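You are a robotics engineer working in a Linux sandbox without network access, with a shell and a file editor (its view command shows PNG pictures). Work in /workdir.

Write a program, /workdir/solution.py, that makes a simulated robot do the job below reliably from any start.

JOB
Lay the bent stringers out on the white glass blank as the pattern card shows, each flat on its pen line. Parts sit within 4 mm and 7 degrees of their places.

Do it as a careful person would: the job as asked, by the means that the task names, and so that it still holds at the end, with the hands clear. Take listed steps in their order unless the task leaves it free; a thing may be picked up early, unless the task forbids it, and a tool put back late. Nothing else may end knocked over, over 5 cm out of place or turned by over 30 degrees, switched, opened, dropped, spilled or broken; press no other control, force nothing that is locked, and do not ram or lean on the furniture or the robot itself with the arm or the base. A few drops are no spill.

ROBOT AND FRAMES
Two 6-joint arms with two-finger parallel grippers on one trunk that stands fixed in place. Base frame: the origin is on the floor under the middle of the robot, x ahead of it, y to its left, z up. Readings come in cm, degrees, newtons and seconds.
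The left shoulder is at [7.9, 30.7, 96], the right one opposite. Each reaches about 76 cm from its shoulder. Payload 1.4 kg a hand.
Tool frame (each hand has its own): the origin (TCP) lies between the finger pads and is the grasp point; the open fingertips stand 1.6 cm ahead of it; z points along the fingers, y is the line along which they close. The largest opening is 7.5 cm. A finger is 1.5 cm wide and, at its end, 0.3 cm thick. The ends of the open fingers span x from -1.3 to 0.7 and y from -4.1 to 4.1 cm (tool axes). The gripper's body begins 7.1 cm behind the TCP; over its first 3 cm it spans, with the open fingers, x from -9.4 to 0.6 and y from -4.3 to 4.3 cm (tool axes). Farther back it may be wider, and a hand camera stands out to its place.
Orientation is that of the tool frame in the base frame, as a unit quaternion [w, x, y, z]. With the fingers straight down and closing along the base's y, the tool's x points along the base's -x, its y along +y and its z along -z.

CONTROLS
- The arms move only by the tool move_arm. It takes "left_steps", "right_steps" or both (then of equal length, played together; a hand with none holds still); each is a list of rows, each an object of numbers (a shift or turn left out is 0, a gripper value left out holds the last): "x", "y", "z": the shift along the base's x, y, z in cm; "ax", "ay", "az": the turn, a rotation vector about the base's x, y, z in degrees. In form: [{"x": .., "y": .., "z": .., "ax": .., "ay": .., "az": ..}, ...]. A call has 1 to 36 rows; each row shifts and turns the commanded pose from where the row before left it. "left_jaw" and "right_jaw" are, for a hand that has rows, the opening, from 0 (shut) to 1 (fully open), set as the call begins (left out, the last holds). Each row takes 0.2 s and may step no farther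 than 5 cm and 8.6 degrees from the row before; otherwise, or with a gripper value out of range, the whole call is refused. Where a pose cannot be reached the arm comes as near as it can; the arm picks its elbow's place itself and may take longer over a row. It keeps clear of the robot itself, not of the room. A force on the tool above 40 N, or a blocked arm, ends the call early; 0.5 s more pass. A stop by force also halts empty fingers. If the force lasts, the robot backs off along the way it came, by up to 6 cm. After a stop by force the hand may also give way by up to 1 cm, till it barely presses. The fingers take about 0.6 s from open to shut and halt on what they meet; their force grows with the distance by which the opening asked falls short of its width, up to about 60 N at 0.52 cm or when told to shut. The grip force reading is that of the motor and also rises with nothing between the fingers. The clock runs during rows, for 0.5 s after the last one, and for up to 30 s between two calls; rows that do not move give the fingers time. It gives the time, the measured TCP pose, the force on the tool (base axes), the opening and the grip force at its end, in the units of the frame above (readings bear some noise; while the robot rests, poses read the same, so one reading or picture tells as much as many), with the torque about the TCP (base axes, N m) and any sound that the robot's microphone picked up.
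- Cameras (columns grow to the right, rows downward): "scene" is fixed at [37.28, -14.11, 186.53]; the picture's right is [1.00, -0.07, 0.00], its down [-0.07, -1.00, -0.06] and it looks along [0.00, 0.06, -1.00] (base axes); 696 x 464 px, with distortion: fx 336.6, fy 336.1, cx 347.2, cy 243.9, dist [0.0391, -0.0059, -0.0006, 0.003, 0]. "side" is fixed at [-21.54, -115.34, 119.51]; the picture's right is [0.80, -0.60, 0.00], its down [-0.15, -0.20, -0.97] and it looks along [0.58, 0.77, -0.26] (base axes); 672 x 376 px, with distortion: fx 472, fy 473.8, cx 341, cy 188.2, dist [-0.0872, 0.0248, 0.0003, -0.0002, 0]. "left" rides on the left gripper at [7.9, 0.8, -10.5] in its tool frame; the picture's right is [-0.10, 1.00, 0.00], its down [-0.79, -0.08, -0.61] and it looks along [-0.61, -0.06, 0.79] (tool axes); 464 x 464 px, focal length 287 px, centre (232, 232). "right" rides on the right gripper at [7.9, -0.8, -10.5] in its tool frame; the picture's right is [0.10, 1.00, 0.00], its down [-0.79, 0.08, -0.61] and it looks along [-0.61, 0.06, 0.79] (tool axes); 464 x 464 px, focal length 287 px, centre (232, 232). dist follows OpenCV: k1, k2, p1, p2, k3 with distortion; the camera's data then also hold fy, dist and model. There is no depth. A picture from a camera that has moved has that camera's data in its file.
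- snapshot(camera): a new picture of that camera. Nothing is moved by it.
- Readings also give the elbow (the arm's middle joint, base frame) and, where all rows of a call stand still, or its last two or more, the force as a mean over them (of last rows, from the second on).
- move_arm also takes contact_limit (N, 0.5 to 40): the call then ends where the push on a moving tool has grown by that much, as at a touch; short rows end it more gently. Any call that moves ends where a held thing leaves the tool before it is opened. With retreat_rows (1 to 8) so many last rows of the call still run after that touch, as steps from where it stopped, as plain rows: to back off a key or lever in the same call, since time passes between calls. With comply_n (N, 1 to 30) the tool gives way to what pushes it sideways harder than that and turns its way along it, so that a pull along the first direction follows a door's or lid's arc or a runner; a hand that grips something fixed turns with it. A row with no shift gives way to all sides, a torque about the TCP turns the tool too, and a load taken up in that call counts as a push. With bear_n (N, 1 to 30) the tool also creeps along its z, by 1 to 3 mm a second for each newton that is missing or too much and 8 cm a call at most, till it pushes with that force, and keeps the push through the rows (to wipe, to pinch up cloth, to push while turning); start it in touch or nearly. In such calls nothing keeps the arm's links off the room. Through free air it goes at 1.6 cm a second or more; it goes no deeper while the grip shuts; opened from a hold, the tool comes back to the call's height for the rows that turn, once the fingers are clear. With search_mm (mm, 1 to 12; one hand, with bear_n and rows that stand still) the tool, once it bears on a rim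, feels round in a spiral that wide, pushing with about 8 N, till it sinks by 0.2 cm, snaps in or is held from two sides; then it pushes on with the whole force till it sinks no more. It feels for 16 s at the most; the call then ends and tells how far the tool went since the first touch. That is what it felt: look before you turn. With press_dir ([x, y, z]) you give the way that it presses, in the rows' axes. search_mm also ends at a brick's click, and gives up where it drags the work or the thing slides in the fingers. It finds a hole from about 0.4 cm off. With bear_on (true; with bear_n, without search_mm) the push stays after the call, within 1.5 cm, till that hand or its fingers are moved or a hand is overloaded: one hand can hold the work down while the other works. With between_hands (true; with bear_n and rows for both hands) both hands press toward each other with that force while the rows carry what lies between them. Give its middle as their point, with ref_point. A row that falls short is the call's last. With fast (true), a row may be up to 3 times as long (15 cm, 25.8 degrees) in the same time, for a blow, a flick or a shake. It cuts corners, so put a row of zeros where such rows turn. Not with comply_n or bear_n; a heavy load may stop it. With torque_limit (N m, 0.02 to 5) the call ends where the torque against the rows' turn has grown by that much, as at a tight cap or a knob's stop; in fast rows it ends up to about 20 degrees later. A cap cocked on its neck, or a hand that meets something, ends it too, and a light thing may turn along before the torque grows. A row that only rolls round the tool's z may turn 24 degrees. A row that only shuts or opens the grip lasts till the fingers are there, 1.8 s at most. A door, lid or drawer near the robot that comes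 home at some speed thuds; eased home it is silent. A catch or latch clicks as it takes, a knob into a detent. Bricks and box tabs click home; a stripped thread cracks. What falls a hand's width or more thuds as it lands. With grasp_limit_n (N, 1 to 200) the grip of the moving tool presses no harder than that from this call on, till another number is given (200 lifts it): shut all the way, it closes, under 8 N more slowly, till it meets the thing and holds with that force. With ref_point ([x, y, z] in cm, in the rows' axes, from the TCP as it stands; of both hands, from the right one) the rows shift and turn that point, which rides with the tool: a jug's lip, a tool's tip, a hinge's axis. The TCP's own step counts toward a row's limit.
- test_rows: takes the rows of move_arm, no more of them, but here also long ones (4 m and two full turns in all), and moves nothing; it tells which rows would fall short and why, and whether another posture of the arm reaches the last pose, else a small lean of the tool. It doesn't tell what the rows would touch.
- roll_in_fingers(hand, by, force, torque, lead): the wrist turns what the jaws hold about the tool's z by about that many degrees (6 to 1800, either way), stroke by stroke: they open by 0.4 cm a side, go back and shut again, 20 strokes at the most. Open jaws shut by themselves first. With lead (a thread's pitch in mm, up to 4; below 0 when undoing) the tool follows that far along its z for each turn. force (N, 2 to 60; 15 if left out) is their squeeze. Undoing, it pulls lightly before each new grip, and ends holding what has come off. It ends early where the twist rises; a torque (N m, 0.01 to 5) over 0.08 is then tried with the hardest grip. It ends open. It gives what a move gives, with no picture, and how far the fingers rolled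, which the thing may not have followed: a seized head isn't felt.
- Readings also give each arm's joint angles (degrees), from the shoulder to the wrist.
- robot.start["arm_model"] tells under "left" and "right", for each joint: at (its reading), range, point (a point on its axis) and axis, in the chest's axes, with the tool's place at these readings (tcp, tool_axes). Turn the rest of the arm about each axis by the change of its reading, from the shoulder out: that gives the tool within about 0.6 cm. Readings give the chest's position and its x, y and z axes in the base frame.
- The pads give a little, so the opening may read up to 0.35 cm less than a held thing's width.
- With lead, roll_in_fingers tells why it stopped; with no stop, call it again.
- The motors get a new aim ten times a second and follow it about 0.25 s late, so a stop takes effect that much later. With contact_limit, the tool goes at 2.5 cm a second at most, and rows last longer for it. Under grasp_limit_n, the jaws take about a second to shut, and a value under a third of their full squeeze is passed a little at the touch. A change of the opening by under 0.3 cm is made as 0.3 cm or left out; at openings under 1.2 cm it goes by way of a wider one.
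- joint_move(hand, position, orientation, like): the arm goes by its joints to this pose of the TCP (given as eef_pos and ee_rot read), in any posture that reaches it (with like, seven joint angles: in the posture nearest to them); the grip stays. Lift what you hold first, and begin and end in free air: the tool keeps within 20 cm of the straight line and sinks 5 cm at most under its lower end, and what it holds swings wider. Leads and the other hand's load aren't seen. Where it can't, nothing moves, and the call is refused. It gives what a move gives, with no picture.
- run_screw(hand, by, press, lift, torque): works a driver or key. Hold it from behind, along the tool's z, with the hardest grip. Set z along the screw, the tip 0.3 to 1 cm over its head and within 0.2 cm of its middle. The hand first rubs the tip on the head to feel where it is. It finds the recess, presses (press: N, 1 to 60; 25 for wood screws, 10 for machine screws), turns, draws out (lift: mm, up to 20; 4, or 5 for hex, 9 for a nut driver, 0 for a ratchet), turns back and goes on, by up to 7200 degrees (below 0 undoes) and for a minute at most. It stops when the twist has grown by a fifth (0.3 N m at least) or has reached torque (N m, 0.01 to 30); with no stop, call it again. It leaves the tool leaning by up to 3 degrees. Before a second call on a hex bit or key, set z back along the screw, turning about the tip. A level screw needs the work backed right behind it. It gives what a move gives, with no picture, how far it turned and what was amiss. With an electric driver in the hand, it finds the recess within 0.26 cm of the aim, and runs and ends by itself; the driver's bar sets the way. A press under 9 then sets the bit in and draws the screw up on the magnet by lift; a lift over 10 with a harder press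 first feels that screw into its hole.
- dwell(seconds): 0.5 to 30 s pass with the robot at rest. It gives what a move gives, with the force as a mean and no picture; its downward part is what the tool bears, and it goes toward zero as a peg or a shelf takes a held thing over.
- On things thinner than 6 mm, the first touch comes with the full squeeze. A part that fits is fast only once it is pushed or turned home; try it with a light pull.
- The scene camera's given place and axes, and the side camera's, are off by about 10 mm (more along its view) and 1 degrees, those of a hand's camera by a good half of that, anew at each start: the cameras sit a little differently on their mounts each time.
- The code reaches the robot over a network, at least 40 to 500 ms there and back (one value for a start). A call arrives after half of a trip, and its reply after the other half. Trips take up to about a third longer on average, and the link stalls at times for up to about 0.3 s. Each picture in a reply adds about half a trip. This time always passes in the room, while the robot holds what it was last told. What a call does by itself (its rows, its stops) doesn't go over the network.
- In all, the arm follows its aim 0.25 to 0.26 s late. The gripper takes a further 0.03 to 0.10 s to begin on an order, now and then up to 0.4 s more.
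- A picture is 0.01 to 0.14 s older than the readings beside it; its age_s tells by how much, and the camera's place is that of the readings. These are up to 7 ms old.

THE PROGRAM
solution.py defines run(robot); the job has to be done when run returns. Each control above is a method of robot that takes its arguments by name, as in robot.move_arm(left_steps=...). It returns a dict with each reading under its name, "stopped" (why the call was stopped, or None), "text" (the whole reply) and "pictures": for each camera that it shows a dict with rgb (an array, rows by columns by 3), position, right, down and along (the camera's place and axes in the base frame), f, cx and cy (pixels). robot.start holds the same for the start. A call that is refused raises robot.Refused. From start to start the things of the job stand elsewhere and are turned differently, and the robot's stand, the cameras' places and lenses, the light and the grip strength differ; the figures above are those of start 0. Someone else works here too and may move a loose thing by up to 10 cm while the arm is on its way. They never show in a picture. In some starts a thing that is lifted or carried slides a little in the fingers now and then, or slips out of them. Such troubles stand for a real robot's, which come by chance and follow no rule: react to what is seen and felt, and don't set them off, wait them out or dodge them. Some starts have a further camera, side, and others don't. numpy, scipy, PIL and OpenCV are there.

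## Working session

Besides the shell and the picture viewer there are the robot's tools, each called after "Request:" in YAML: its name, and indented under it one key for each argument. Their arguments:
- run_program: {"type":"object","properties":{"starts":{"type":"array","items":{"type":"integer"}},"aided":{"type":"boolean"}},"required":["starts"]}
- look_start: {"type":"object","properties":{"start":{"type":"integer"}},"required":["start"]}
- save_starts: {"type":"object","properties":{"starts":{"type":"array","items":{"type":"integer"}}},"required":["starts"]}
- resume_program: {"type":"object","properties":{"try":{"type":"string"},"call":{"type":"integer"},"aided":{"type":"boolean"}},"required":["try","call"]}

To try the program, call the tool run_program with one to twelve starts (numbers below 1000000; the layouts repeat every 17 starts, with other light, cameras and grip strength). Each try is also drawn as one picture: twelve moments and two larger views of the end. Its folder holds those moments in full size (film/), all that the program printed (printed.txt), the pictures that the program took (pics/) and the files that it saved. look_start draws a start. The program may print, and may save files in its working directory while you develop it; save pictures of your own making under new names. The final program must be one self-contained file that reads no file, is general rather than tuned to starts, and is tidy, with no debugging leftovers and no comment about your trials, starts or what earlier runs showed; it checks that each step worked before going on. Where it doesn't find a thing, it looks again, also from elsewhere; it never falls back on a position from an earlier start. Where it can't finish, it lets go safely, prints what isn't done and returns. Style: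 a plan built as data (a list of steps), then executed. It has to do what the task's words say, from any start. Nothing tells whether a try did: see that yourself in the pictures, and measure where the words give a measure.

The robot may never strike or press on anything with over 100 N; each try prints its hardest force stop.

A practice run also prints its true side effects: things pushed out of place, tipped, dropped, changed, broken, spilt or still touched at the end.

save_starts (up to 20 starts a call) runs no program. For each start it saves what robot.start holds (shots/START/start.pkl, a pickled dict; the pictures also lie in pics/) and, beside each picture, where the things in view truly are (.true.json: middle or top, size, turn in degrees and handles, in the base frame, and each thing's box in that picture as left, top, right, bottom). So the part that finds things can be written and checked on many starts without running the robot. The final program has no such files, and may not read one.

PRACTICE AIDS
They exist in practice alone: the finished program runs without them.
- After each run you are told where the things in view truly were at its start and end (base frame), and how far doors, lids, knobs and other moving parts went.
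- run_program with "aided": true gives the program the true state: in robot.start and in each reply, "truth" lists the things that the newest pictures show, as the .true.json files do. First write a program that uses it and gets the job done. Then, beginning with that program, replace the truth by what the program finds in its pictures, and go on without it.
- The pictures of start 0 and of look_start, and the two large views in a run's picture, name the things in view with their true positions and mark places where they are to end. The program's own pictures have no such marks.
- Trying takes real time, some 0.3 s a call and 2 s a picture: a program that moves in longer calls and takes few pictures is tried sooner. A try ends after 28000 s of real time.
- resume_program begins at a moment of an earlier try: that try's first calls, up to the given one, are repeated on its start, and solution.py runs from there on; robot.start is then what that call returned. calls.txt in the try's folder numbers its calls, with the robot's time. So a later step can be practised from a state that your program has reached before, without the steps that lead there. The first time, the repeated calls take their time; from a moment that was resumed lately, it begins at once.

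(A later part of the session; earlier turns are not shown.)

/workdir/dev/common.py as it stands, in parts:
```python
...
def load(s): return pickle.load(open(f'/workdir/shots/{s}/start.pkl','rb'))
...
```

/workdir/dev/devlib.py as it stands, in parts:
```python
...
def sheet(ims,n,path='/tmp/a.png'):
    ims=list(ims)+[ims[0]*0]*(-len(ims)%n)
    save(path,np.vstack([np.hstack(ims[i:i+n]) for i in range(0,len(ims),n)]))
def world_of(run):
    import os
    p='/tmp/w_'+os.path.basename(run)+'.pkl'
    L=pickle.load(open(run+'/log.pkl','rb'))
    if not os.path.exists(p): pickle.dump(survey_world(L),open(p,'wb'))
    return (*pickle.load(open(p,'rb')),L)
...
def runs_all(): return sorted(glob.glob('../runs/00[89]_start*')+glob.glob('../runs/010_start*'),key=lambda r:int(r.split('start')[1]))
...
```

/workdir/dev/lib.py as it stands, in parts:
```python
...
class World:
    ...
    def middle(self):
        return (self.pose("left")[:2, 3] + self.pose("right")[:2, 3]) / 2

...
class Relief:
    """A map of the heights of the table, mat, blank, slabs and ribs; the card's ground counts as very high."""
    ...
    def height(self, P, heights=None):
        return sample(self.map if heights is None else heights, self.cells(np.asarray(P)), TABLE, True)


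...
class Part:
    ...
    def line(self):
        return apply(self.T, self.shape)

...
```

```bash
cd /workdir/dev && cat p4_parts.py p5_arm.py
```

```text
# ------------------------------------------------------------ the stringers

CHANNEL = {"black": 0, "red": 1, "orange": 1, "green": 2, "blue": 3}
COLOURS = [(0.4, 0.9, 0.26), (2.27, 0.5, 0.18), (-1.92, 0.5, 0.22)]    # hue, its range, usual strength
UNSEEN = np.float32(200)
SHAPES = {kind: line - line.mean(0) for kind, line in PATTERN}


class Relief:
    """A map of the heights of the table, mat, blank, slabs and ribs; the card's ground counts as very high."""

    CELL, CORNER, SIZE = 0.1, np.array([0.0, -90.0]), (1000, 1700)

    def __init__(self, world):
        self.map = np.full(self.SIZE, TABLE, np.float32)
        for name in ("mat", "left", "right", "blank"):
            self.fixed = self.map.copy()
            if name in world.things:
                T = world.pose(name)
                self.fill(T, world.things[name].rim)
                for x, y, hx, hy in world.things[name].ribs:
                    self.fill(T, rectangle(hx, hy, RIB_HEIGHT, (x, y)))
        self.table = world.pose("mat") if "mat" in world.things else planar(*world.middle() - (4, 0), 0, TABLE)
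        self.fill(world.card(), rectangle(25, CARD_HALF + 0.4, 30.0, (24.6, 0)))

    def cells(self, P):
        return (P[..., 1::-1] - self.CORNER[::-1]) / self.CELL

    def fill(self, T, rim):
        P, mask = apply(T, rim), np.zeros(self.SIZE, np.uint8)
        fill_hull(mask, self.cells(P))
        i, j = np.nonzero(mask)
        xy = np.c_[i, j] * self.CELL + self.CORNER
        self.map[i, j] = np.maximum(self.map[i, j], P[0, 2] - (xy - P[0, :2]) @ T[:2, 2] / T[2, 2])

    def height(self, P, heights=None):
        return sample(self.map if heights is None else heights, self.cells(np.asarray(P)), TABLE, True)


def plane_to_picture(view, corner, cell, z):
    """The homography from the cells (column along y, row along x) of a level grid to a hand camera's pixels."""
    K = np.array([[view.f[0], 0, view.centre[0]], [0, view.f[1], view.centre[1]], [0, 0, 1]])
    return K @ view.T[:3, :3].T @ np.c_[(0, cell, 0), (cell, 0, 0), np.r_[corner, z] - view.T[:3, 3]]


def disc(radius):
    return cv2.getStructuringElement(cv2.MORPH_ELLIPSE, (2 * radius + 1,) * 2)


def blur(image, sigma):
    return cv2.GaussianBlur(image, (0, 0), sigma)


def mark_rods(view, relief):
    """Gives a located view, for each colour and pixel, its evidence of a rod, how much that counts, and above what height."""
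    size = view.log.shape[::-1]
    ground = np.full(view.log.shape, TABLE, np.float32)
    walls = np.zeros(view.log.shape, np.uint8)
    for z in TABLE + np.arange(0.05, 3.0, 0.1):
        top = cv2.warpPerspective(relief.map, plane_to_picture(view, relief.CORNER, relief.CELL, z), size,
                                  flags=cv2.INTER_NEAREST, borderValue=TABLE)
        ground[top > z], walls[top > z] = z, top[top > z] > z + 0.13
    u, v = np.meshgrid(*((np.arange(n) - c) / f for n, c, f in zip(size, view.centre, view.f)))
    rays = np.dstack([u, v, np.ones_like(u)]) @ view.T[:3, :3].T
    depth = (view.T[2, 3] - TABLE) / np.maximum(-rays[..., 2], 0.01)
    x, y, _ = apply(inv(relief.table), view.T[:3, 3] + rays * depth[..., None]).transpose(2, 0, 1)
    ground[(ground > TABLE + 2.9) | (view.hidden > 0) | (depth > 46) | (abs(y) > TABLE_HALF)] = UNSEEN
    low = ground < TABLE + 0.3
    steps = cv2.morphologyEx(ground, cv2.MORPH_GRADIENT, disc(3)) > 0.12
    walls[x < 0.3 - TABLE_FRONT] = 1
    view.ground = [np.where((cv2.dilate(walls, disc(2)) > 0) | (steps & low), UNSEEN, ground)] + [ground] * 3

    rgb = view.rgb.astype(np.float32)
    logs = np.log(blur(rgb, 0.7) + 0.06 * np.percentile(rgb, 99) + 4)
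    chroma = logs - np.roll(logs, -1, 2)
    chroma -= (cv2.medianBlur(np.clip(chroma * 100 + 128, 0, 255).astype(np.uint8), 21) - 127.5) / 100
    strength, hue = np.hypot(chroma[..., 0], chroma[..., 1]), np.arctan2(chroma[..., 1], chroma[..., 0])
    colours = [strength / usual * np.clip(1 + (span - abs(wrap(hue - h))) / 0.4, 0, 1) for h, span, usual in COLOURS]
    grey = rgb.mean(2) + 3
    dark = (1 - grey / cv2.morphologyEx(blur(grey, 0.7), cv2.MORPH_CLOSE, disc(7))) / 0.6
    usual = cv2.medianBlur(np.clip(grey, 0, 255).astype(np.uint8), 15) + 0.5
    odd = abs(blur(grey, 0.4) - usual) / usual / 0.22
    width = np.clip(2 * ROD * view.f[0] / (depth - 1), 1, 6)
    view.rods = [ridges(e.astype(np.float32), width) for e in [np.where(low, odd, dark)] + colours]
    view.rods[0] *= np.clip(2 - blur(strength, 1.0) / 0.09, 0, 1)
    near = np.clip(1.7 - depth / 40, 0, 1)
    votes = [cv2.dilate(vote(e), disc(1)) for e in view.rods]
    view.yes = [(100 * near * v).astype(np.uint8) for v in votes]
    view.say = [(100 * near * (1 - 0.55 * low * (1 - votes[0]))).astype(np.uint8)] + [(100 * near).astype(np.uint8)] * 3


def ridges(image, width, sigma=1.5):
    """How much each pixel looks like the middle of a bright line that wide; 1 for a line of height 1."""
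    smooth = blur(image, sigma)
    xx, yy, xy, x, y = (cv2.Sobel(smooth, -1, i, j, scale=s) for i, j, s in
                        ((2, 0, 0.25), (0, 2, 0.25), (1, 1, 0.25), (1, 0, 0.125), (0, 1, 0.125)))
    root = np.hypot((xx - yy) / 2, xy)
    across, along = root - (xx + yy) / 2, -root - (xx + yy) / 2
    spread = sigma ** 2 + 0.9 + width ** 2 / 12
    height = (across - 0.5 * abs(along)) * spread ** 1.5 * 2.5 / width
    off_middle = np.hypot(x, y) / np.maximum(across, 1e-6)
    return (np.maximum(height, 0) * np.clip(1.6 - off_middle / 1.2, 0, 1)).astype(np.float32)


def vote(evidence):
    return np.clip((evidence - 0.25) / 0.3, 0, 1)


class Sweep:
    """For each colour, how well the views agree on a rod at each point above a rectangle of the table."""

    CELL, LEVELS, DOUBT = 0.17, 24, 0.25

    def __init__(self, views, low, high):
        self.origin = np.r_[low, TABLE + 0.1]
        rows, columns = ((np.asarray(high) - low) / self.CELL + 1).astype(int)
        self.agreed = np.zeros((4, rows, columns, self.LEVELS), np.float32)
        for level in range(self.LEVELS):
            z = self.origin[2] + level * self.CELL
            sums = np.zeros((6, rows, columns), np.uint16)
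            for view in views:
                H = plane_to_picture(view, low, self.CELL, z)
                front = np.add.outer(H[2, 1] * np.arange(rows) + H[2, 2], H[2, 0] * np.arange(columns)) > 0
                seen = [ground < z for ground in view.ground[:2]]
                for total, image, k in zip(sums, view.yes + view.say[:2], (0, 1, 1, 1, 0, 1)):
                    total += front * cv2.warpPerspective(image * seen[k], H, (columns, rows),
                                                         flags=cv2.WARP_INVERSE_MAP | cv2.INTER_LINEAR)
            self.agreed[..., level] = (sums[:4] / 100 + self.DOUBT) / (sums[[4, 5, 5, 5]] / 100 + 1)

    def cloud(self, channel):
        """The points at which the views agree best."""
        agreed = self.agreed[channel]
        found = agreed.max(2) > 0.56
        return np.c_[np.argwhere(found), agreed[found].argmax(1)] * self.CELL + self.origin

    def guesses(self, kind, count=40):
        """Parts laid through random triples of the cloud's points, two on one leg and one on the next; the best ones."""
        cloud, shape, random = self.cloud(CHANNEL[kind]), SHAPES[kind], np.random.default_rng(0)
        if len(cloud) < 12:
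            return []
        anchors = random.permutation(cloud)[:2500]
        near = cKDTree(anchors).query(anchors, 260, distance_upper_bound=5.5)[1]
        agreed = np.pad(self.agreed[CHANNEL[kind]], 1, constant_values=self.DOUBT)
        samples = along_lines([shape], 0.3, 0.2)[0]
        scores, poses = np.zeros(len(anchors)), np.tile(np.eye(4), (len(anchors), 1, 1))
        bends = list(itertools.product(range(1, len(shape) - 1), (1, -1)))
        for k, order in bends * (120 // len(bends)):
            x, leg = unit(shape[k + order] - shape[k]), unit(shape[k - order] - shape[k])
            y = unit(leg - (leg @ x) * x)
            b, c = anchors[near[np.arange(len(near)), random.integers((near < len(near)).sum(1), size=(2, len(near)))]] - anchors
            u = units(b)
            v = c - (c * u).sum(1, keepdims=True) * u
            along = (c * u).sum(1) - np.linalg.norm(v, axis=1) * (leg @ x) / (leg @ y)
            u, along = u * np.sign(-along)[:, None], -abs(along)
            T = np.tile(np.eye(4), (len(u), 1, 1))
            T[:, :3] = np.stack([u, units(v), np.cross(u, units(v)), anchors + u * along[:, None]], 2)
            some = np.flatnonzero((np.linalg.norm(b, axis=1) > 1) & (np.linalg.norm(v, axis=1) > 0.8) & (abs(T[:, 2, 2]) > 0.6))
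            T = T[some] @ inv(pose(np.c_[x, y, np.cross(x, y)], shape[k]))
            cells = np.round((T[:, :3, :3] @ samples.T + T[:, :3, 3:] - self.origin[:, None]) / self.CELL).astype(int) + 1
            score = agreed[tuple(np.clip(cells[:, i], 0, agreed.shape[i] - 1) for i in range(3))].mean(1)
            better = score > scores[some]
            scores[some[better]], poses[some[better]] = score[better], T[better]
        left, parts = np.argsort(-scores)[:(scores > 0.42).sum()], []
        P = samples[::2] @ poses[:, :3, :3].transpose(0, 2, 1) + poses[:, None, :3, 3]
        while len(left) and len(parts) < count:
            parts.append(Part(kind, poses[left[0]]))
            left = left[line_distance(P[left], parts[-1].line()).max(1) > 0.9]
        return parts


def line_distance(P, line):
    """The distance of points from a polyline."""
    a, d = line[:-1], np.diff(line, axis=0)
    D = np.asarray(P)[..., None, :] - a
    t = np.clip((D * d).sum(-1) / ((d * d).sum(-1) + 1e-9), 0, 1)
    return np.linalg.norm(D - t[..., None] * d, axis=-1).min(-1)


def rigid_fit(P, Q):
    """The pose that best carries the points P to Q."""
    u, _, v = np.linalg.svd((Q - Q.mean(0)).T @ (P - P.mean(0)))
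    R = u @ np.diag([1, 1, np.linalg.det(u @ v)]) @ v
    return pose(R, Q.mean(0) - R @ P.mean(0))


class Part:
    """A stringer and where it lies."""

    def __init__(self, kind, T):
        self.kind, self.T, self.shape = kind, T, SHAPES[kind]
        self.samples, self.ways, self.legs = along_lines([self.shape], 0.25, 0.35)

    def line(self):
        return apply(self.T, self.shape)

    def rests_on(self, relief):
        """Whether the part could lie so: on top of things or under the blank, neither sunk nor afloat."""
        P = along_lines([self.line()], 0.2, 0)[0]
        gaps = P[:, 2] - ROD - relief.height(P)
        return P[:, 2].min() > TABLE - 0.9 and gaps.min() < 0.9 and np.percentile(P[:, 2] - relief.height(P, relief.fixed), 20) > -0.3

    def seen_in(self, view, P):
        uv = view.project(P)
        return (sample(view.ground[CHANNEL[self.kind]], uv, UNSEEN, True) < P[:, 2] + 0.12) \
            & ((P - view.T[:3, 3]) @ view.T[:3, 2] > 3)

    def fit(self, views, reaches=(0.35, 0.2, 0.12), spread=(0.1, 0.1, 0.1, 0.3, 0.3, 0.3)):
        """Moves the part onto its lines in the views; the spread tells how far it may turn and shift (world axes)."""
        x, first = np.zeros(6), self.T
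        for reach in reaches:
            H = np.diag(np.array(spread, float) ** -2)
            g = H @ x
            P, ways = apply(self.T, self.samples), self.ways @ self.T[:3, :3].T
            for view in views:
                show = self.seen_in(view, P)
                if show.sum() < 3:
                    continue
                scale = view.f[0] / np.linalg.norm(P[show] - view.T[:3, 3], axis=1)
                pixels = np.maximum(reach * scale, 1.5)
                cut = Across(view, P[show], ways[show], int(pixels.max()) + 2, spread=1)
                response = sample(view.rods[CHANNEL[self.kind]], cut.places, 0).mean(2)
                offset, height = cut.peaks(response, response > 0.3, pixels)
                J = pixel_jacobian(view, view.T, P[show], cut.normal) @ adjoint(pose(None, self.T[:3, 3]))
                w = vote(height) / (1 + (2 * offset / pixels) ** 2) / (0.4 + 0.002 * scale ** 2 * show.sum() ** 0.5)
                H += J.T @ (J * w[:, None])
                g -= J.T @ (w * offset)
            x -= np.linalg.solve(H, g)
            self.T = pose(rot(x[:3]) @ first[:3, :3], first[:3, 3] + x[3:])
        return self

    def votes(self, views, taken=None):
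        """For each sample point the views' votes for a rod, and all their votes."""
        P, k = apply(self.T, self.samples), CHANNEL[self.kind]
        sums = np.zeros((2, len(P)))
        for i, view in enumerate(views):
            show = self.seen_in(view, P)
            if show.any():
                uv = view.project(P)
                if taken is not None:
                    show &= sample(taken[i], uv, 1, True) == 0
                sums += [show * sample(image, uv, 0) / 100 for image in (view.yes[k], view.say[k])]
        return sums

    def support(self, views, taken=None):
        """The length (cm) on each leg that the views bear out, and the whole length that they speak against."""
        total, count = self.votes(views, taken)
        agreed, weight = total / (count + 1e-6), np.minimum(count / min(len(views), 1.6), 1)
        return (0.25 * np.bincount(self.legs, weight * np.clip(agreed / 0.4 - 0.75, 0, 1)),
                0.25 * (weight * np.clip(1.5 - agreed / 0.4, 0, 1)).sum())


def find_parts(views, relief, low, high):
    """The stringers that the views show within a rectangle of the table; those that show only one leg come last."""
    sweep = Sweep(views, low, high)
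    taken = [np.zeros(view.log.shape, np.uint8) for view in views]
    options = [guess.fit(views) for kind in SHAPES for guess in sweep.guesses(kind)]
    options = [part for part in options if part.rests_on(relief)]

    def merit(part):
        legs, against = part.support(views, taken)
        part.sure = np.sort(legs)[-2] > 0.7 and against < 0.3 * legs.sum()
        part.merit = legs.sum() - 1.5 * against
        return part.merit + 2 * part.sure - 2.5

    chosen = []
    while options:
        merits = [merit(part) for part in options]
        best = options[int(np.argmax(merits))]
        if max(merits) > 0:
            chosen.append(best)
            for view, mask in zip(views, taken):
                P = along_lines([best.line()], 0.3, 0)[0]
                if ((P - view.T[:3, 3]) @ view.T[:3, 2]).min() > 3:
                    cv2.polylines(mask, [np.round(view.project(P)).astype(np.int32)], False, 1, 4)
        options = [part for part, m in zip(options, merits) if m > 0 and part is not best]
    return chosen


# -------------------------------------------------------------------- arms

CAMERA_PLACE = np.array([7.9, 0.0, -10.45])
BEAM = np.array([[-20.0, -42.0, 80.0], [17.5, 42.0, 90.0]])


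def hand_balls(hand, a, opening):
    """Balls that cover the hand and wrist above the fingertips: (centres, radii)."""
    points, axes, tool = links(hand, a)
    w = opening / 2
    balls = np.array([[-0.8, w + 0.3, -1.8, 1.7], [-0.8, -w - 0.3, -1.8, 1.7],
                      [-1.8, w + 1.5, -5.2, 3.0], [-1.8, -w - 1.5, -5.2, 3.0],
                      [-1.8, 2.3, -8.3, 3.0], [-1.8, -2.3, -8.3, 3.0],
                      [-7.0, 2.3, -8.3, 3.0], [-7.0, -2.3, -8.3, 3.0],
                      [8.4, 0.8 * SIDE[hand], -11.3, 2.3], [3.0, 0.0, -12.5, 1.5],
                      [-CRANK, 0.0, -12.5, 3.2], [-CRANK, 0.0, -17.0, 3.5]])
    centres = np.vstack([apply(tool, balls[:, :3]), points[4] + 7.0 * axes[4], points[3]])
    return centres, np.r_[balls[:, 3], 3.9, 4.0]


def box_distance(P, low, high):
    return np.linalg.norm(np.maximum(np.maximum(low - P, P - high), 0), axis=-1)


def room(hand, a, opening, card):
    """The least distance of the hand from the card, the robot's beam and the things on the table."""
    centres, radii = hand_balls(hand, a, opening)
    on_card = apply(inv(card @ pose(ry(CARD_LEAN))), centres)
    gaps = [box_distance(on_card, (0, -CARD_HALF, -5), (30, CARD_HALF, CARD_HEIGHT)),
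            box_distance(centres, *BEAM), card[0, 3] + 14.0 - centres[:, 0]]
    return min((np.min(gaps, 0) - radii).min(), (centres[2:, 2] - radii[2:]).min() - TABLE - 1.0)


def row(a, b):
    """The move_arm row that leads from pose a to pose b."""
    values = np.r_[b[:3, 3] - a[:3, 3], np.degrees(rotvec(b[:3, :3] @ a[:3, :3].T))]
    return dict(zip(("x", "y", "z", "ax", "ay", "az"), map(float, values)))


def line_path(a, b, step, turn=6.0):
    """Poses on the straight way from a to b, without a."""
    v, d = rotvec(b[:3, :3] @ a[:3, :3].T), b[:3, 3] - a[:3, 3]
    n = int(max(np.linalg.norm(d) / step, math.degrees(np.linalg.norm(v)) / turn)) + 1
    return [pose(rot(v * t) @ a[:3, :3], a[:3, 3] + d * t) for t in np.linspace(0, 1, n + 1)[1:]]


def joint_path(hand, a, b):
    """Joint angles on the way from a to b, without a, a row apart."""
    probe = [fk(hand, a + (b - a) * t) for t in np.linspace(0, 1, 9)]
    rows = max(max(np.linalg.norm(p[:3, 3] - q[:3, 3]) / 3.5,
                   math.degrees(np.linalg.norm(rotvec(p[:3, :3] @ q[:3, :3].T))) / 7.5)
               for p, q in zip(probe, probe[1:]))
    return [a + (b - a) * t for t in np.linspace(0, 1, int(rows * 8) + 2)[1:]]


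class Trouble(Exception):
    """A step did not work."""


class Arm:
    """One arm. It is aimed with true tool poses, which the world's model turns into what the joints must read."""

    def __init__(self, robot, world, hand):
        self.robot, self.world, self.hand = robot, world, hand
        self.read(robot.start)
        self.command = self.reading
        self.error = np.eye(4)
        self.rest = pose(rz(0.8 * SIDE[hand]) @ DOWN, (21.0, 46.0 * SIDE[hand], 96.0))

    def read(self, reply):
        self.reading = read_pose(reply, self.hand)
        self.joints = ik(self.hand, self.reading)[0]
        self.opening = reply[self.hand + "_width"]
        self.force = np.array(reply.get(self.hand + "_mean force", reply[self.hand + "_contact_force"]))

    def tool(self):
        return self.error @ self.world.tool(self.hand, self.joints)

    def aim(self, T):
        return self.world.reading_for(self.hand, inv(self.error) @ T)

    def play(self, poses, opening=None, **options):
        """Commands the poses, a row each; tells whether they all ran."""
        if opening is not None:
            options[self.hand + "_jaw"] = float(np.clip(opening / JAW, 0, 1))
        for first in range(0, len(poses), 36):
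            path = [self.command] + poses[first:first + 36]
            rows = {self.hand + "_steps": [row(a, b) for a, b in zip(path, path[1:])]}
            reply = self.robot.move_arm(**rows, **options)
            self.read(reply)
            astray = np.linalg.norm(path[-1][:3, 3] - self.reading[:3, 3]) > 2.5
            self.command = self.reading if reply["stopped"] or astray else path[-1]
            if reply["stopped"] or astray:
                print("STOP", self.hand, reply["stopped"], path[-1][:3, 3], self.reading[:3, 3])
                return False
        return True

    def slide(self, T, step=1.5, still=2, **options):
        """Goes straight to a true pose."""
        goal = self.aim(T)
        return self.play(line_path(self.command, goal, step) + [goal] * still, **options)

    def route(self, goal):
        """Joint angles on a way to a pose that keeps the hand clear of the room, by way of a high pose if need be."""
        a, b = ik(self.hand, self.command)[0], ik(self.hand, goal)[0]
        floor = min(self.command[2, 3], goal[2, 3], 84.0) - 0.7
        wanted = min(2.5, *(self.room(q) - 0.3 for q in (a, b)))
        ways = [[a, b]] + [[a, np.r_[(a[0] + b[0]) / 2, np.radians(high), 0, (a[5] + b[5]) / 2], b]
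                           for high in ((10, 0, -25), (0, 0, -10), (-10, 5, -2))]
        ways.append([a, np.r_[a[0], np.radians([-5, 5, -5, 0]), a[5]], np.r_[b[0], np.radians([-5, 5, -5, 0]), b[5]], b])
        paths = [sum((joint_path(self.hand, p, q) for p, q in zip(way, way[1:])), []) for way in ways]
        lack = [max(0, max(max(wanted - self.room(q), floor - fk(self.hand, q)[2, 3]) for q in path)) for path in paths]
        return paths[int(np.argmin(lack))]

    def room(self, joints, opening=JAW):
        return room(self.hand, joints, opening, self.world.card())

    def travel(self, T, still=3, **options):
        """Goes through free air to a true pose."""
        self.error = np.eye(4)
        goal = self.aim(T)
        return self.play([fk(self.hand, a) for a in self.route(goal)] + [goal] * still, **options)

    def look_pose(self, target, distance, azimuth):
        """A free pose that shows the target, as near as may be to the given distance and direction."""
        for yaw, pitch, roll, scale in LOOK_CHOICES:
            R = rz(azimuth + yaw) @ ry(pitch) @ rx(roll) @ DOWN
            T = pose(R, target - R @ (CAMERA_PLACE + distance * scale * unit([-0.42, 0, 0.91])))
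            a, margin = ik(self.hand, self.aim(T))
            if margin > 0.06 and T[2, 3] > 81 and self.room(a) > 2.5:
                return T
        return None

    def picture(self):
        picture = self.robot.snapshot(camera=self.hand)["pictures"][self.hand]
        return hand_view(picture, self.hand, self.opening, self.world.nominal[self.hand])


LOOK_CHOICES = sorted(itertools.product(np.radians(np.arange(-180, 180, 15)), np.radians([0, 10, -10, 20, -20, -30]),
                                        np.radians([0, 12, -12, 24, -24]), (1, 0.85, 1.15)),
                      key=lambda c: abs(c[0]) + 2 * abs(c[1]) + 2.5 * abs(c[2]) + 2 * abs(c[3] - 1))
```

```bash
cd /workdir/dev && cat probe4.py x_lift.py devlib.py t17.py t32.py; ls ../runs
```

```text
import pickle
SURVEY=[(0,-5,0),(0,8,-70),(-7,14,-35),(8,14,20),(-6,28,0),(7,27,-90),(-11,38,35),(-3,46,-30),(10,44,10),(15,33,50),(17,18,-20),(3,30,80),(-12,22,-80),(-10,3,-40),(11,0,-45)]
def run(robot):
    mounts={h:inv(read_pose(robot.start,h))@View(robot.start['pictures'][h]).T for h in SIDE}
    W=World(mounts); arms={h:Arm(robot,W,h) for h in SIDE}
    for m in arms.values(): m.travel(m.rest,opening=7.5)
    sc=robot.snapshot(camera='scene')
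    lay=find_layout([View(sc['pictures']['scene'])]); l,b,r=lay
    W.put('blank',blank_at(planar(b[0],b[1],b[2]-np.pi/2,74.85),pen=False))
    for n,q in (('left',l),('right',r)): W.put(n,slab_at(planar(q[0],q[1],q[2]-np.pi/2,75)))
    log=dict(scene=sc['pictures']['scene'],truth=[sc['truth']],start=robot.start,views=[],layout=lay)
    mid=W.middle()
    for h,m in arms.items():
        s=SIDE[h]
        for dx,dy,az in SURVEY:
            T=m.look_pose(np.array([mid[0]+dx,mid[1]+s*dy,75]),26,s*math.radians(az))
            if T is None: print('no look',h,dx,dy); continue
            m.travel(T); r=robot.snapshot(camera=h); log['truth'].append(r['truth'])
            log['views'].append(dict(h=h,T=m.reading.copy(),w=m.opening,pic=r['pictures'][h]))
        m.travel(m.rest)
    pickle.dump(log,open('log.pkl','wb'))
import sys; sys.path.insert(0,'/workdir/dev')
from devlib import *
TH=20; SQ=1.3
def both(robot,arms,paths,**o):
    n=len(paths[0])
    for f in range(0,n,36):
        rows={}
        for m,p in zip(arms,paths):
            q=[m.command]+p[f:f+36]; rows[m.hand+'_steps']=[row(a,b) for a,b in zip(q,q[1:])]; m.command=q[-1]
        r=robot.move_arm(**rows,**o)
        for m in arms: m.read(r)
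        if r['stopped']: print('STOP',r['stopped'])
    return r
def run(robot):
    W,V,L=world_of('/workdir/runs/009_start2'); B=W.pose('blank'); B=planar(*B[:2,3],wrap(4*heading(B))/4,74.2)
    arms=[Arm(robot,W,h) for h in SIDE]; ims=[]
    def tr():
        r=robot.snapshot(camera='scene'); T=r['truth']; T=T if isinstance(T,list) else T['things']
        x=[t for t in T if 'blank' in t['name']][0]; return x['centre'],x['yaw'],x['tilt']
    def hold(B,h,out,up):
        s=SIDE[h]
        if TH<0:
            R=B[:3,:3]@rx(s*math.radians(TH))@DOWN; return pose(R,apply(B,(0,s*(11.2+out),up))-R@(0,s*3.75,1.58))
        R=B[:3,:3]@rz(-s*np.pi/2)@ry(-math.radians(TH))@DOWN
        low=(R@(0.55,0,1.58))[2]; front=R@(-0.55,0,1.58); p=apply(B,(0,s*(11.2+out),up))
        return pose(R,p-(front[0],front[1],low))
    def go(B,out,up,step,tag):
        goals=[m.aim(hold(B,m.hand,out,up)) for m in arms]; n=max(len(line_path(m.command,g,step)) for m,g in zip(arms,goals))
        paths=[[pose(rot(rotvec(g[:3,:3]@m.command[:3,:3].T)*t)@m.command[:3,:3],m.command[:3,3]*(1-t)+g[:3,3]*t) for t in np.linspace(0,1,n+1)[1:]]+[g]*2 for m,g in zip(arms,goals)]
        both(robot,arms,paths); (tag in('squeeze','lift','carry','up')) and print(tag,*[(m.tool()[:3,3]-hold(B,m.hand,0,0)[:3,3],m.force.round(0)) for m in arms],tr())
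    global TH,SQ
    for TH,SQ in ((-14,3.2),(-24,3.2)):
        c,y,_=tr(); B=planar(c[0],c[1],math.radians(y),74.2)
        print('TH',TH)
        for m in arms:
            T=hold(B,m.hand,1,5); print(ik(m.hand,T)[1],np.degrees(ik(m.hand,T)[0])); m.travel(T,opening=7.5)
        go(B,1,-.3,1,'down'); go(B,-SQ,-.3,.4,'squeeze'); ims+=[m.picture().rgb for m in arms]
        go(shifted(B,(0,0,3.0)),-SQ,0,.4,'lift'); ims+=[m.picture().rgb for m in arms]
        go(shifted(B,(-8,0,3.0)),-SQ,0,1,'carry')
        go(shifted(B,(0,0,3.0)),-SQ,0,1,'back'); go(B,-SQ,0,.4,'set'); go(B,1,.2,.4,'free'); go(B,1,6,1.5,'up')
    sheet([cv2.resize(i,(348,348),interpolation=cv2.INTER_AREA) for i in ims],4,'sheet.png')
from lib import *; from common import save; import pickle,time,sys,glob,warnings
warnings.simplefilter('ignore')
np.set_printoptions(precision=2,suppress=True,linewidth=170)
def topv(v,T,half,ppc,z):
    g=(np.arange(int(2*half*ppc))+.5)/ppc-half; X,Y=np.meshgrid(g,-g)
    uv=v.project(apply(T,np.stack([X,Y,X*0+z],-1))); im=sample(v.rgb.astype(np.float32),uv); im[sample(v.hidden,uv,1,True)>0]=np.nan; return im
def survey_world(L):
    mounts={h:inv(read_pose(L['start'],h))@View(L['start']['pictures'][h]).T for h in SIDE}
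    W=World(mounts); l,b,r=L['layout']
    W.put('blank',blank_at(planar(b[0],b[1],b[2]-np.pi/2,74.85),pen=False))
    for n,q in (('left',l),('right',r)): W.put(n,slab_at(planar(q[0],q[1],q[2]-np.pi/2,75)))
    V=[hand_view(e['pic'],e['h'],e['w'],mounts[e['h']]) for e in L['views']]
    build_world(W,V)
    return W,V
def draw_lines(im,v,lines,col,k=1,dots=False):
    for line in lines:
        P=along_lines([line],0.25,0)[0]; ok=(P-v.T[:3,3])@v.T[:3,2]>2
        for u,w in (v.project(P[ok])+.5)*k-.5:
            if 0<=u<im.shape[1] and 0<=w<im.shape[0]: im[int(round(w))%im.shape[0],int(round(u))%im.shape[1]]=col
def bright(rgb):
    return (255*np.clip(rgb/np.percentile(rgb,99.5),0,1)**0.7).astype(np.uint8)
def sheet(ims,n,path='/tmp/a.png'):
    ims=list(ims)+[ims[0]*0]*(-len(ims)%n)
    save(path,np.vstack([np.hstack(ims[i:i+n]) for i in range(0,len(ims),n)]))
def world_of(run):
    import os
    p='/tmp/w_'+os.path.basename(run)+'.pkl'
    L=pickle.load(open(run+'/log.pkl','rb'))
    if not os.path.exists(p): pickle.dump(survey_world(L),open(p,'wb'))
    return (*pickle.load(open(p,'rb')),L)
NAMES={'long corner stringer':'black','short corner stringer':'red','hook stringer':'orange','square loop stringer':'green','zigzag stringer':'blue'}
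def runs_all(): return sorted(glob.glob('../runs/00[89]_start*')+glob.glob('../runs/010_start*'),key=lambda r:int(r.split('start')[1]))
def truths(L):
    th={}
    for T in L['truth']:
        for t in (T if isinstance(T,list) else T['things']): th[(t['name'],tuple(t['centre']))]=t
    return list(th.values())
def bbox_centre(p):
    return apply(p.T,(p.shape.max(0)+p.shape.min(0))/2)
from devlib import *
from multiprocessing import Pool
def job(run):
    cv2.setNumThreads(1)
    W,V,L=world_of(run); R=Relief(W)
    for v in V: mark_rods(v,R)
    m=W.middle(); t=time.time(); parts=find_parts(V,R,m-(21,54),m+(26,54)); stubs=[p for p in parts if not p.sure]; parts=[p for p in parts if p.sure]; t=time.time()-t
    pickle.dump((parts,stubs),open('/tmp/p_'+run.split('/')[-1]+'.pkl','wb'))
    T=truths(L); b=[x for x in T if 'blank' in x['name']][0]; off=W.pose('blank')[:3,3]-b['centre']-(0,0,.3)
    T=[x for x in T if x['name'] in NAMES]; s=f"{run[8:]} t={t:.0f} n={len(parts)}/{len(T)}"
    used=set(); dz=[]
    for x in T:
        c=[(np.linalg.norm((bbox_centre(p)-x['centre']-off)[:2]),i) for i,p in enumerate(parts) if p.kind==NAMES[x['name']] and i not in used]
        if c and min(c)[0]<1.8: used.add(min(c)[1]); dz.append(bbox_centre(parts[min(c)[1]])[2]-x['centre'][2])
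        else: s+=f"\n   MISS {NAMES[x['name']]} {x['centre']} tilt {x['tilt']}"
    s+=f"  dz {np.min(dz):.2f}..{np.max(dz):.2f} min merit {min(p.merit for i,p in enumerate(parts) if i in used):.1f}"
    for i,p in enumerate(parts):
        if i not in used: s+=f"\n   EXTRA {p.kind} {bbox_centre(p)} {p.merit:.1f}"
    s+='  unsure '+' '.join(f"{p.kind}{bbox_centre(p).round(0)}{p.merit:.1f}" for p in stubs[:6])+f' ({len(stubs)})'
    return s
if __name__=='__main__':
    R=[r for r in runs_all() if len(sys.argv)<2 or r.split('start')[1] in sys.argv[1:]]
    with Pool(2) as p:
        for s in p.imap(job,R): print(s,flush=True)
from devlib import *
def inspect(V,c,kind,half=6.5,n=3):
    c=np.array(c); k=CHANNEL[kind]; S=Sweep(V,c[:2]-half,c[:2]+half); G=[g.fit(V) for g in S.guesses(kind)]
    sup=[g.support(V) for g in G]; o=np.argsort([-(l.sum()-1.5*a) for l,a in sup])
    for i in o[:3]: print('  ',i,bbox_centre(G[i]),sup[i][0],round(sup[i][1],1))
    vs=[v for v in V if sample(v.hidden,v.project(c[None]),1,True)[0]==0 and (c-v.T[:3,3])@v.T[:3,2]>3]
    vs.sort(key=lambda v:np.linalg.norm(v.T[:3,3]-c)); print(len(vs),[round(np.linalg.norm(v.T[:3,3]-c)) for v in vs])
    g=(np.arange(170)+.5)/170*2*half-half; X,Y=np.meshgrid(g,g,indexing='ij'); ims=[]
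    for v in (vs*4)[:n]:
        uv=v.project(c+np.stack([X,Y,X*0],-1)); e=np.dstack([(sample(v.rods[k],uv,0).clip(0,1)*255).astype(np.uint8)]*3)
        e[sample(v.ground[k],uv,200,True)>c[2]+.1,0]=120; ims+=[bright(sample(v.rgb,uv,0)),e]
    m=cv2.resize(np.dstack([(S.agreed[k].max(2)*255).clip(0,255).astype(np.uint8)]*3),(170,170)); m2=m.copy()
    for i,col in zip(o[:2],((255,0,0),(0,255,0))): cv2.polylines(m2,[np.round((G[i].line()[:,1::-1]-c[1::-1]+half)/2/half*170).astype(np.int32)],False,col)
    return ims+[m,m2]
if __name__=='__main__':
    rows=[]
    for s,c,k in eval(sys.argv[1]):
        W,V,L=world_of([r for r in runs_all() if r.endswith('start'+str(s))][0]); R=Relief(W)
        for v in V: mark_rods(v,R)
        print(s,k); rows+=inspect(V,c,k)
    sheet(rows,8)
002_start1
003_start0
004_start10
004_start6
005_start0
005_start1
005_start10
005_start15
005_start2
005_start3
005_start8
005_start9
006_start13
007_start13
007_start8
008_start13
008_start8
009_start0
009_start1
009_start2
009_start3
009_start4
009_start5
009_start6
009_start7
010_start10
010_start11
010_start12
010_start14
010_start15
010_start16
010_start9
011_start13
012_start13
013_start2
014_start2
015_start2
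```

View /workdir/start0/pics/000_scene.png

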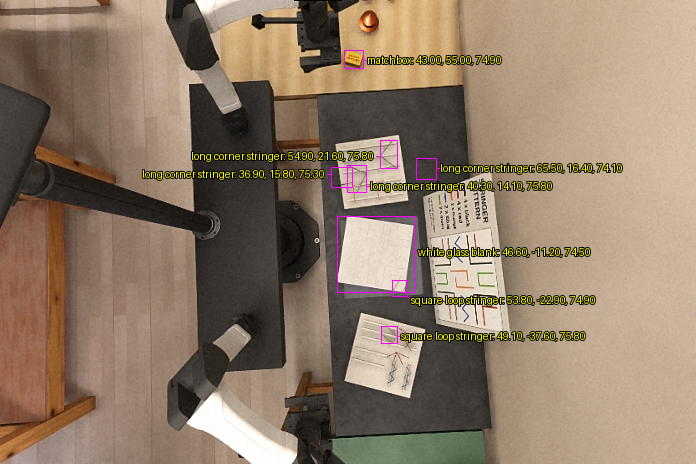

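```bash
cd /workdir/dev && ls /tmp/w_* /tmp/p_* 2>/dev/null | wc -l; cat common.py; cat ../runs/015_start2/printed.txt | head -30; ls ../runs/015_start2; ls ../shots | head -30; python3 - <<'E'
import json
t=json.load(open('/workdir/shots/0/pics/000_scene.true.json')) if __import__('os').path.exists('/workdir/shots/0/pics/000_scene.true.json') else None
print(json.dumps(t)[:2500])
E
```

```text
34
import numpy as np, cv2, pickle, json, glob
def project(cam,P):
    P=np.asarray(P,float); d=P-np.asarray(cam['position'])
    z=d@np.asarray(cam['along']); x=d@np.asarray(cam['right'])/z; y=d@np.asarray(cam['down'])/z
    if 'dist' in cam:
        k1,k2,p1,p2,k3=cam['dist']; r=x*x+y*y; g=1+k1*r+k2*r*r+k3*r**3
        x,y=x*g+2*p1*x*y+p2*(r+2*x*x), y*g+p1*(r+2*y*y)+2*p2*x*y
    return np.stack([cam['cx']+cam['f']*x, cam['cy']+cam.get('fy',cam['f'])*y],-1)
def top(cam,x0,x1,y0,y1,z,ppc):
    xs=np.arange(x1,x0,-1/ppc); ys=np.arange(y1,y0,-1/ppc)
    X,Y=np.meshgrid(xs,ys,indexing='ij')
    uv=project(cam,np.stack([X,Y,np.full_like(X,z)],-1)).astype(np.float32)
    return cv2.remap(cam['rgb'],uv[...,0],uv[...,1],cv2.INTER_CUBIC)
def load(s): return pickle.load(open(f'/workdir/shots/{s}/start.pkl','rb'))
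def truth(s):
    th={}
    for f in sorted(glob.glob(f'/workdir/shots/{s}/pics/*.true.json')):
        for t in json.load(open(f))['things']: th[(t['name'],tuple(t['centre']))]=t
    return list(th.values())
def save(p,im): cv2.imwrite(p,im[...,::-1] if im.ndim==3 else im)
TH -14
0.11974116456040747 [-19.73  65.95 -48.56 -21.02 -13.53  15.16]
0.3312942411697742 [ 19.77  56.35 -30.01 -32.3   12.69 -25.44]
squeeze (array([-0.24, -0.9 , -0.28]), array([-5., 11.,  3.])) (array([-0.53,  0.87, -0.21]), array([ -7., -11.,   5.])) ([49.2, 0.0, 74.6], -5.0, 1)
lift (array([-0.23, -0.77, -0.36]), array([-0.,  9., -2.])) (array([-0.48,  0.9 , -0.95]), array([-1., -8., -6.])) ([49.4, -0.1, 77.1], -6.0, 4)
carry (array([-0.62, -2.9 , -0.06]), array([ 6., -2., -1.])) (array([-0.03,  2.96, -0.13]), array([ 4.,  2., -1.])) ([47.6, -0.4, 74.7], -2.0, 1)
up (array([-0.18,  0.87,  5.73]), array([ 1., -1., -2.])) (array([-0.36, -0.72,  5.69]), array([ 1.,  1., -2.])) ([47.6, -0.4, 74.7], -2.0, 1)
TH -24
0.3941317970894369 [-17.17  54.62 -25.75 -35.51 -23.11  16.53]
0.5176335124096795 [ 16.29  50.62 -18.23 -40.35  22.72 -19.89]
squeeze (array([-0.23, -1.05, -0.46]), array([-6., 11.,  5.])) (array([-0.44,  0.81, -0.31]), array([ -6., -12.,   9.])) ([47.6, -0.5, 74.7], -2.0, 1)
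lift (array([-0.44, -0.99, -1.16]), array([ 1.,  7., -6.])) (array([-0.6 ,  0.88, -1.38]), array([ 0., -8., -7.])) ([47.3, -0.4, 76.5], -2.0, 1)
carry (array([-0.81, -0.85, -0.92]), array([ 6.,  5., -5.])) (array([-1.06,  0.82, -1.05]), array([ 5., -5., -5.])) ([38.9, -0.4, 76.8], -2.0, 1)
up (array([-0.01,  1.09,  5.83]), array([ 1., -1., -2.])) (array([-0.46, -0.78,  5.86]), array([ 0.,  1., -2.])) ([47.4, -0.3, 74.7], -3.0, 1)
calls.txt
film
film.png
pics
printed.txt
sheet.png
solution.py
0
1
10
11
12
13
14
15
16
2
3
4
5
6
7
8
9
{"time_s": 0.0, "things": [{"name": "white glass blank", "centre": [46.6, -11.2, 74.5], "size": [22.4, 22.4, 0.6], "yaw": 168.0, "tilt": 0, "foot_top_z": [74.2, 74.8], "box": [337, 216, 414, 292]}, {"name": "long corner stringer", "centre": [40.3, 14.1, 75.8], "size": [7.0, 7.0, 0.2], "yaw": 152.0, "tilt": 0, "foot_top_z": [75.7, 75.9], "box": [347, 165, 366, 192]}, {"name": "long corner stringer", "centre": [36.9, 15.8, 75.3], "size": [7.0, 7.0, 0.2], "yaw": 2.0, "tilt": 21, "foot_top_z": [74.0, 76.7], "box": [331, 167, 352, 187]}, {"name": "long corner stringer", "centre": [65.5, 16.4, 74.1], "size": [7.0, 7.0, 0.2], "yaw": -91.0, "tilt": 0, "foot_top_z": [74.0, 74.2], "box": [416, 158, 436, 179]}, {"name": "long corner stringer", "centre": [54.9, 21.6, 75.8], "size": [7.0, 7.0, 0.2], "yaw": -40.0, "tilt": 0, "foot_top_z": [75.7, 75.9], "box": [380, 140, 397, 168]}, {"name": "hook stringer", "centre": [41.8, 8.9, 75.8], "size": [6.4, 2.6, 0.2], "yaw": -85.0, "tilt": 0, "foot_top_z": [75.7, 75.9]}, {"name": "hook stringer", "centre": [49.7, 9.5, 75.8], "size": [6.4, 2.6, 0.2], "yaw": -85.0, "tilt": 0, "foot_top_z": [75.7, 75.9]}, {"name": "short corner stringer", "centre": [53.4, -39.0, 75.9], "size": [4.6, 4.6, 0.2], "yaw": 149.0, "tilt": 3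, "foot_top_z": [75.7, 76.1]}, {"name": "short corner stringer", "centre": [50.1, -46.2, 75.1], "size": [4.6, 4.6, 0.2], "yaw": -160.0, "tilt": 4, "foot_top_z": [74.8, 75.4]}, {"name": "short corner stringer", "centre": [52.3, -46.4, 75.6], "size": [4.6, 4.6, 0.2], "yaw": -117.0, "tilt": 14, "foot_top_z": [75.0, 76.3]}, {"name": "short corner stringer", "centre": [56.8, -40.2, 75.8], "size": [4.6, 4.6, 0.2], "yaw": -62.0, "tilt": 0, "foot_top_z": [75.7, 75.9]}, {"name": "square loop stringer", "centre": [53.8, -22.9, 74.9], "size": [4.8, 3.0, 0.2], "yaw": 54.0, "tilt": 0, "foot_top_z": [74.8, 75.0], "box": [392, 280, 407, 296]}, {"name": "square loop stringer", "centre": [49.1, -37.6, 75.8], "size": [4.8, 3.0, 0.2], "yaw": 134.0, "tilt": 0, "foot_top_z": [75.7, 75.9], "box": [381, 326, 397, 343]}, {"name": "zigzag stringer", "centre": [49.4, -50.0, 75.8], "size": [6.7, 2.3, 0.3], "yaw": -107.0, "tilt": 0, "foot_top_z": [75.7, 75.9]}, {"name": "zigzag stringer", "centre": [53.9, -51.4, 75.8], "size": [6.7, 2.3, 0.3], "yaw": -107.0, "tilt": 0, "foot_top_z": [75.7, 75.9]}, {"name": "matchbox", "centre": [43.0, 55.0, 74.9], "size": [5.6, 3.8, 1.8], "yaw": -20.0, "tilt": 0, "foot_top_z": [74.0, 75.8], "box": [344, 50, 363, 
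```

```bash
cd /workdir/dev && cat > t40.py <<'E'
from devlib import *
COL={'black':(0,0,0),'red':(220,0,0),'orange':(255,140,0),'green':(0,160,0),'blue':(0,60,255)}
def plan_image(W,parts,ppc=4.4,extra=None):
    R=Relief(W); m=W.middle(); xs=m[0]+26-np.arange(int(50*ppc))/ppc; ys=m[1]+54-np.arange(int(108*ppc))/ppc
    X,Y=np.meshgrid(xs,ys,indexing='ij'); h=R.height(np.stack([X,Y,X],-1)); g=np.where(h>80,90,np.clip(150+(h-74)*90,0,255)); g[(h>75.5)&(h<80)]=200
    im=np.dstack([g]*3).astype(np.uint8).copy()
    px=lambda P:np.c_[(ys[0]-P[:,1])*ppc,(xs[0]-P[:,0])*ppc]
    for p in parts: cv2.polylines(im,[np.round(px(p.line())*8).astype(np.int32)],False,COL[p.kind],1,cv2.LINE_AA,3)
    for s in (1,-1): cv2.circle(im,tuple(np.round(px(np.array([[6,30*s]]))[0]).astype(int).tolist()),int(53*ppc),(255,0,255),1)
    if extra: extra(im,px)
    return im
if __name__=='__main__':
    ims=[]
    for run in runs_all():
        W,V,L=world_of(run); parts,st=pickle.load(open('/tmp/p_'+run.split('/')[-1]+'.pkl','rb'))
        im=plan_image(W,parts); cv2.putText(im,run.split('start')[1],(3,15),0,0.5,(255,255,0),1); ims.append(im)
    sheet(ims,3)
E
python3 t40.py
```

```text
(no output)
```

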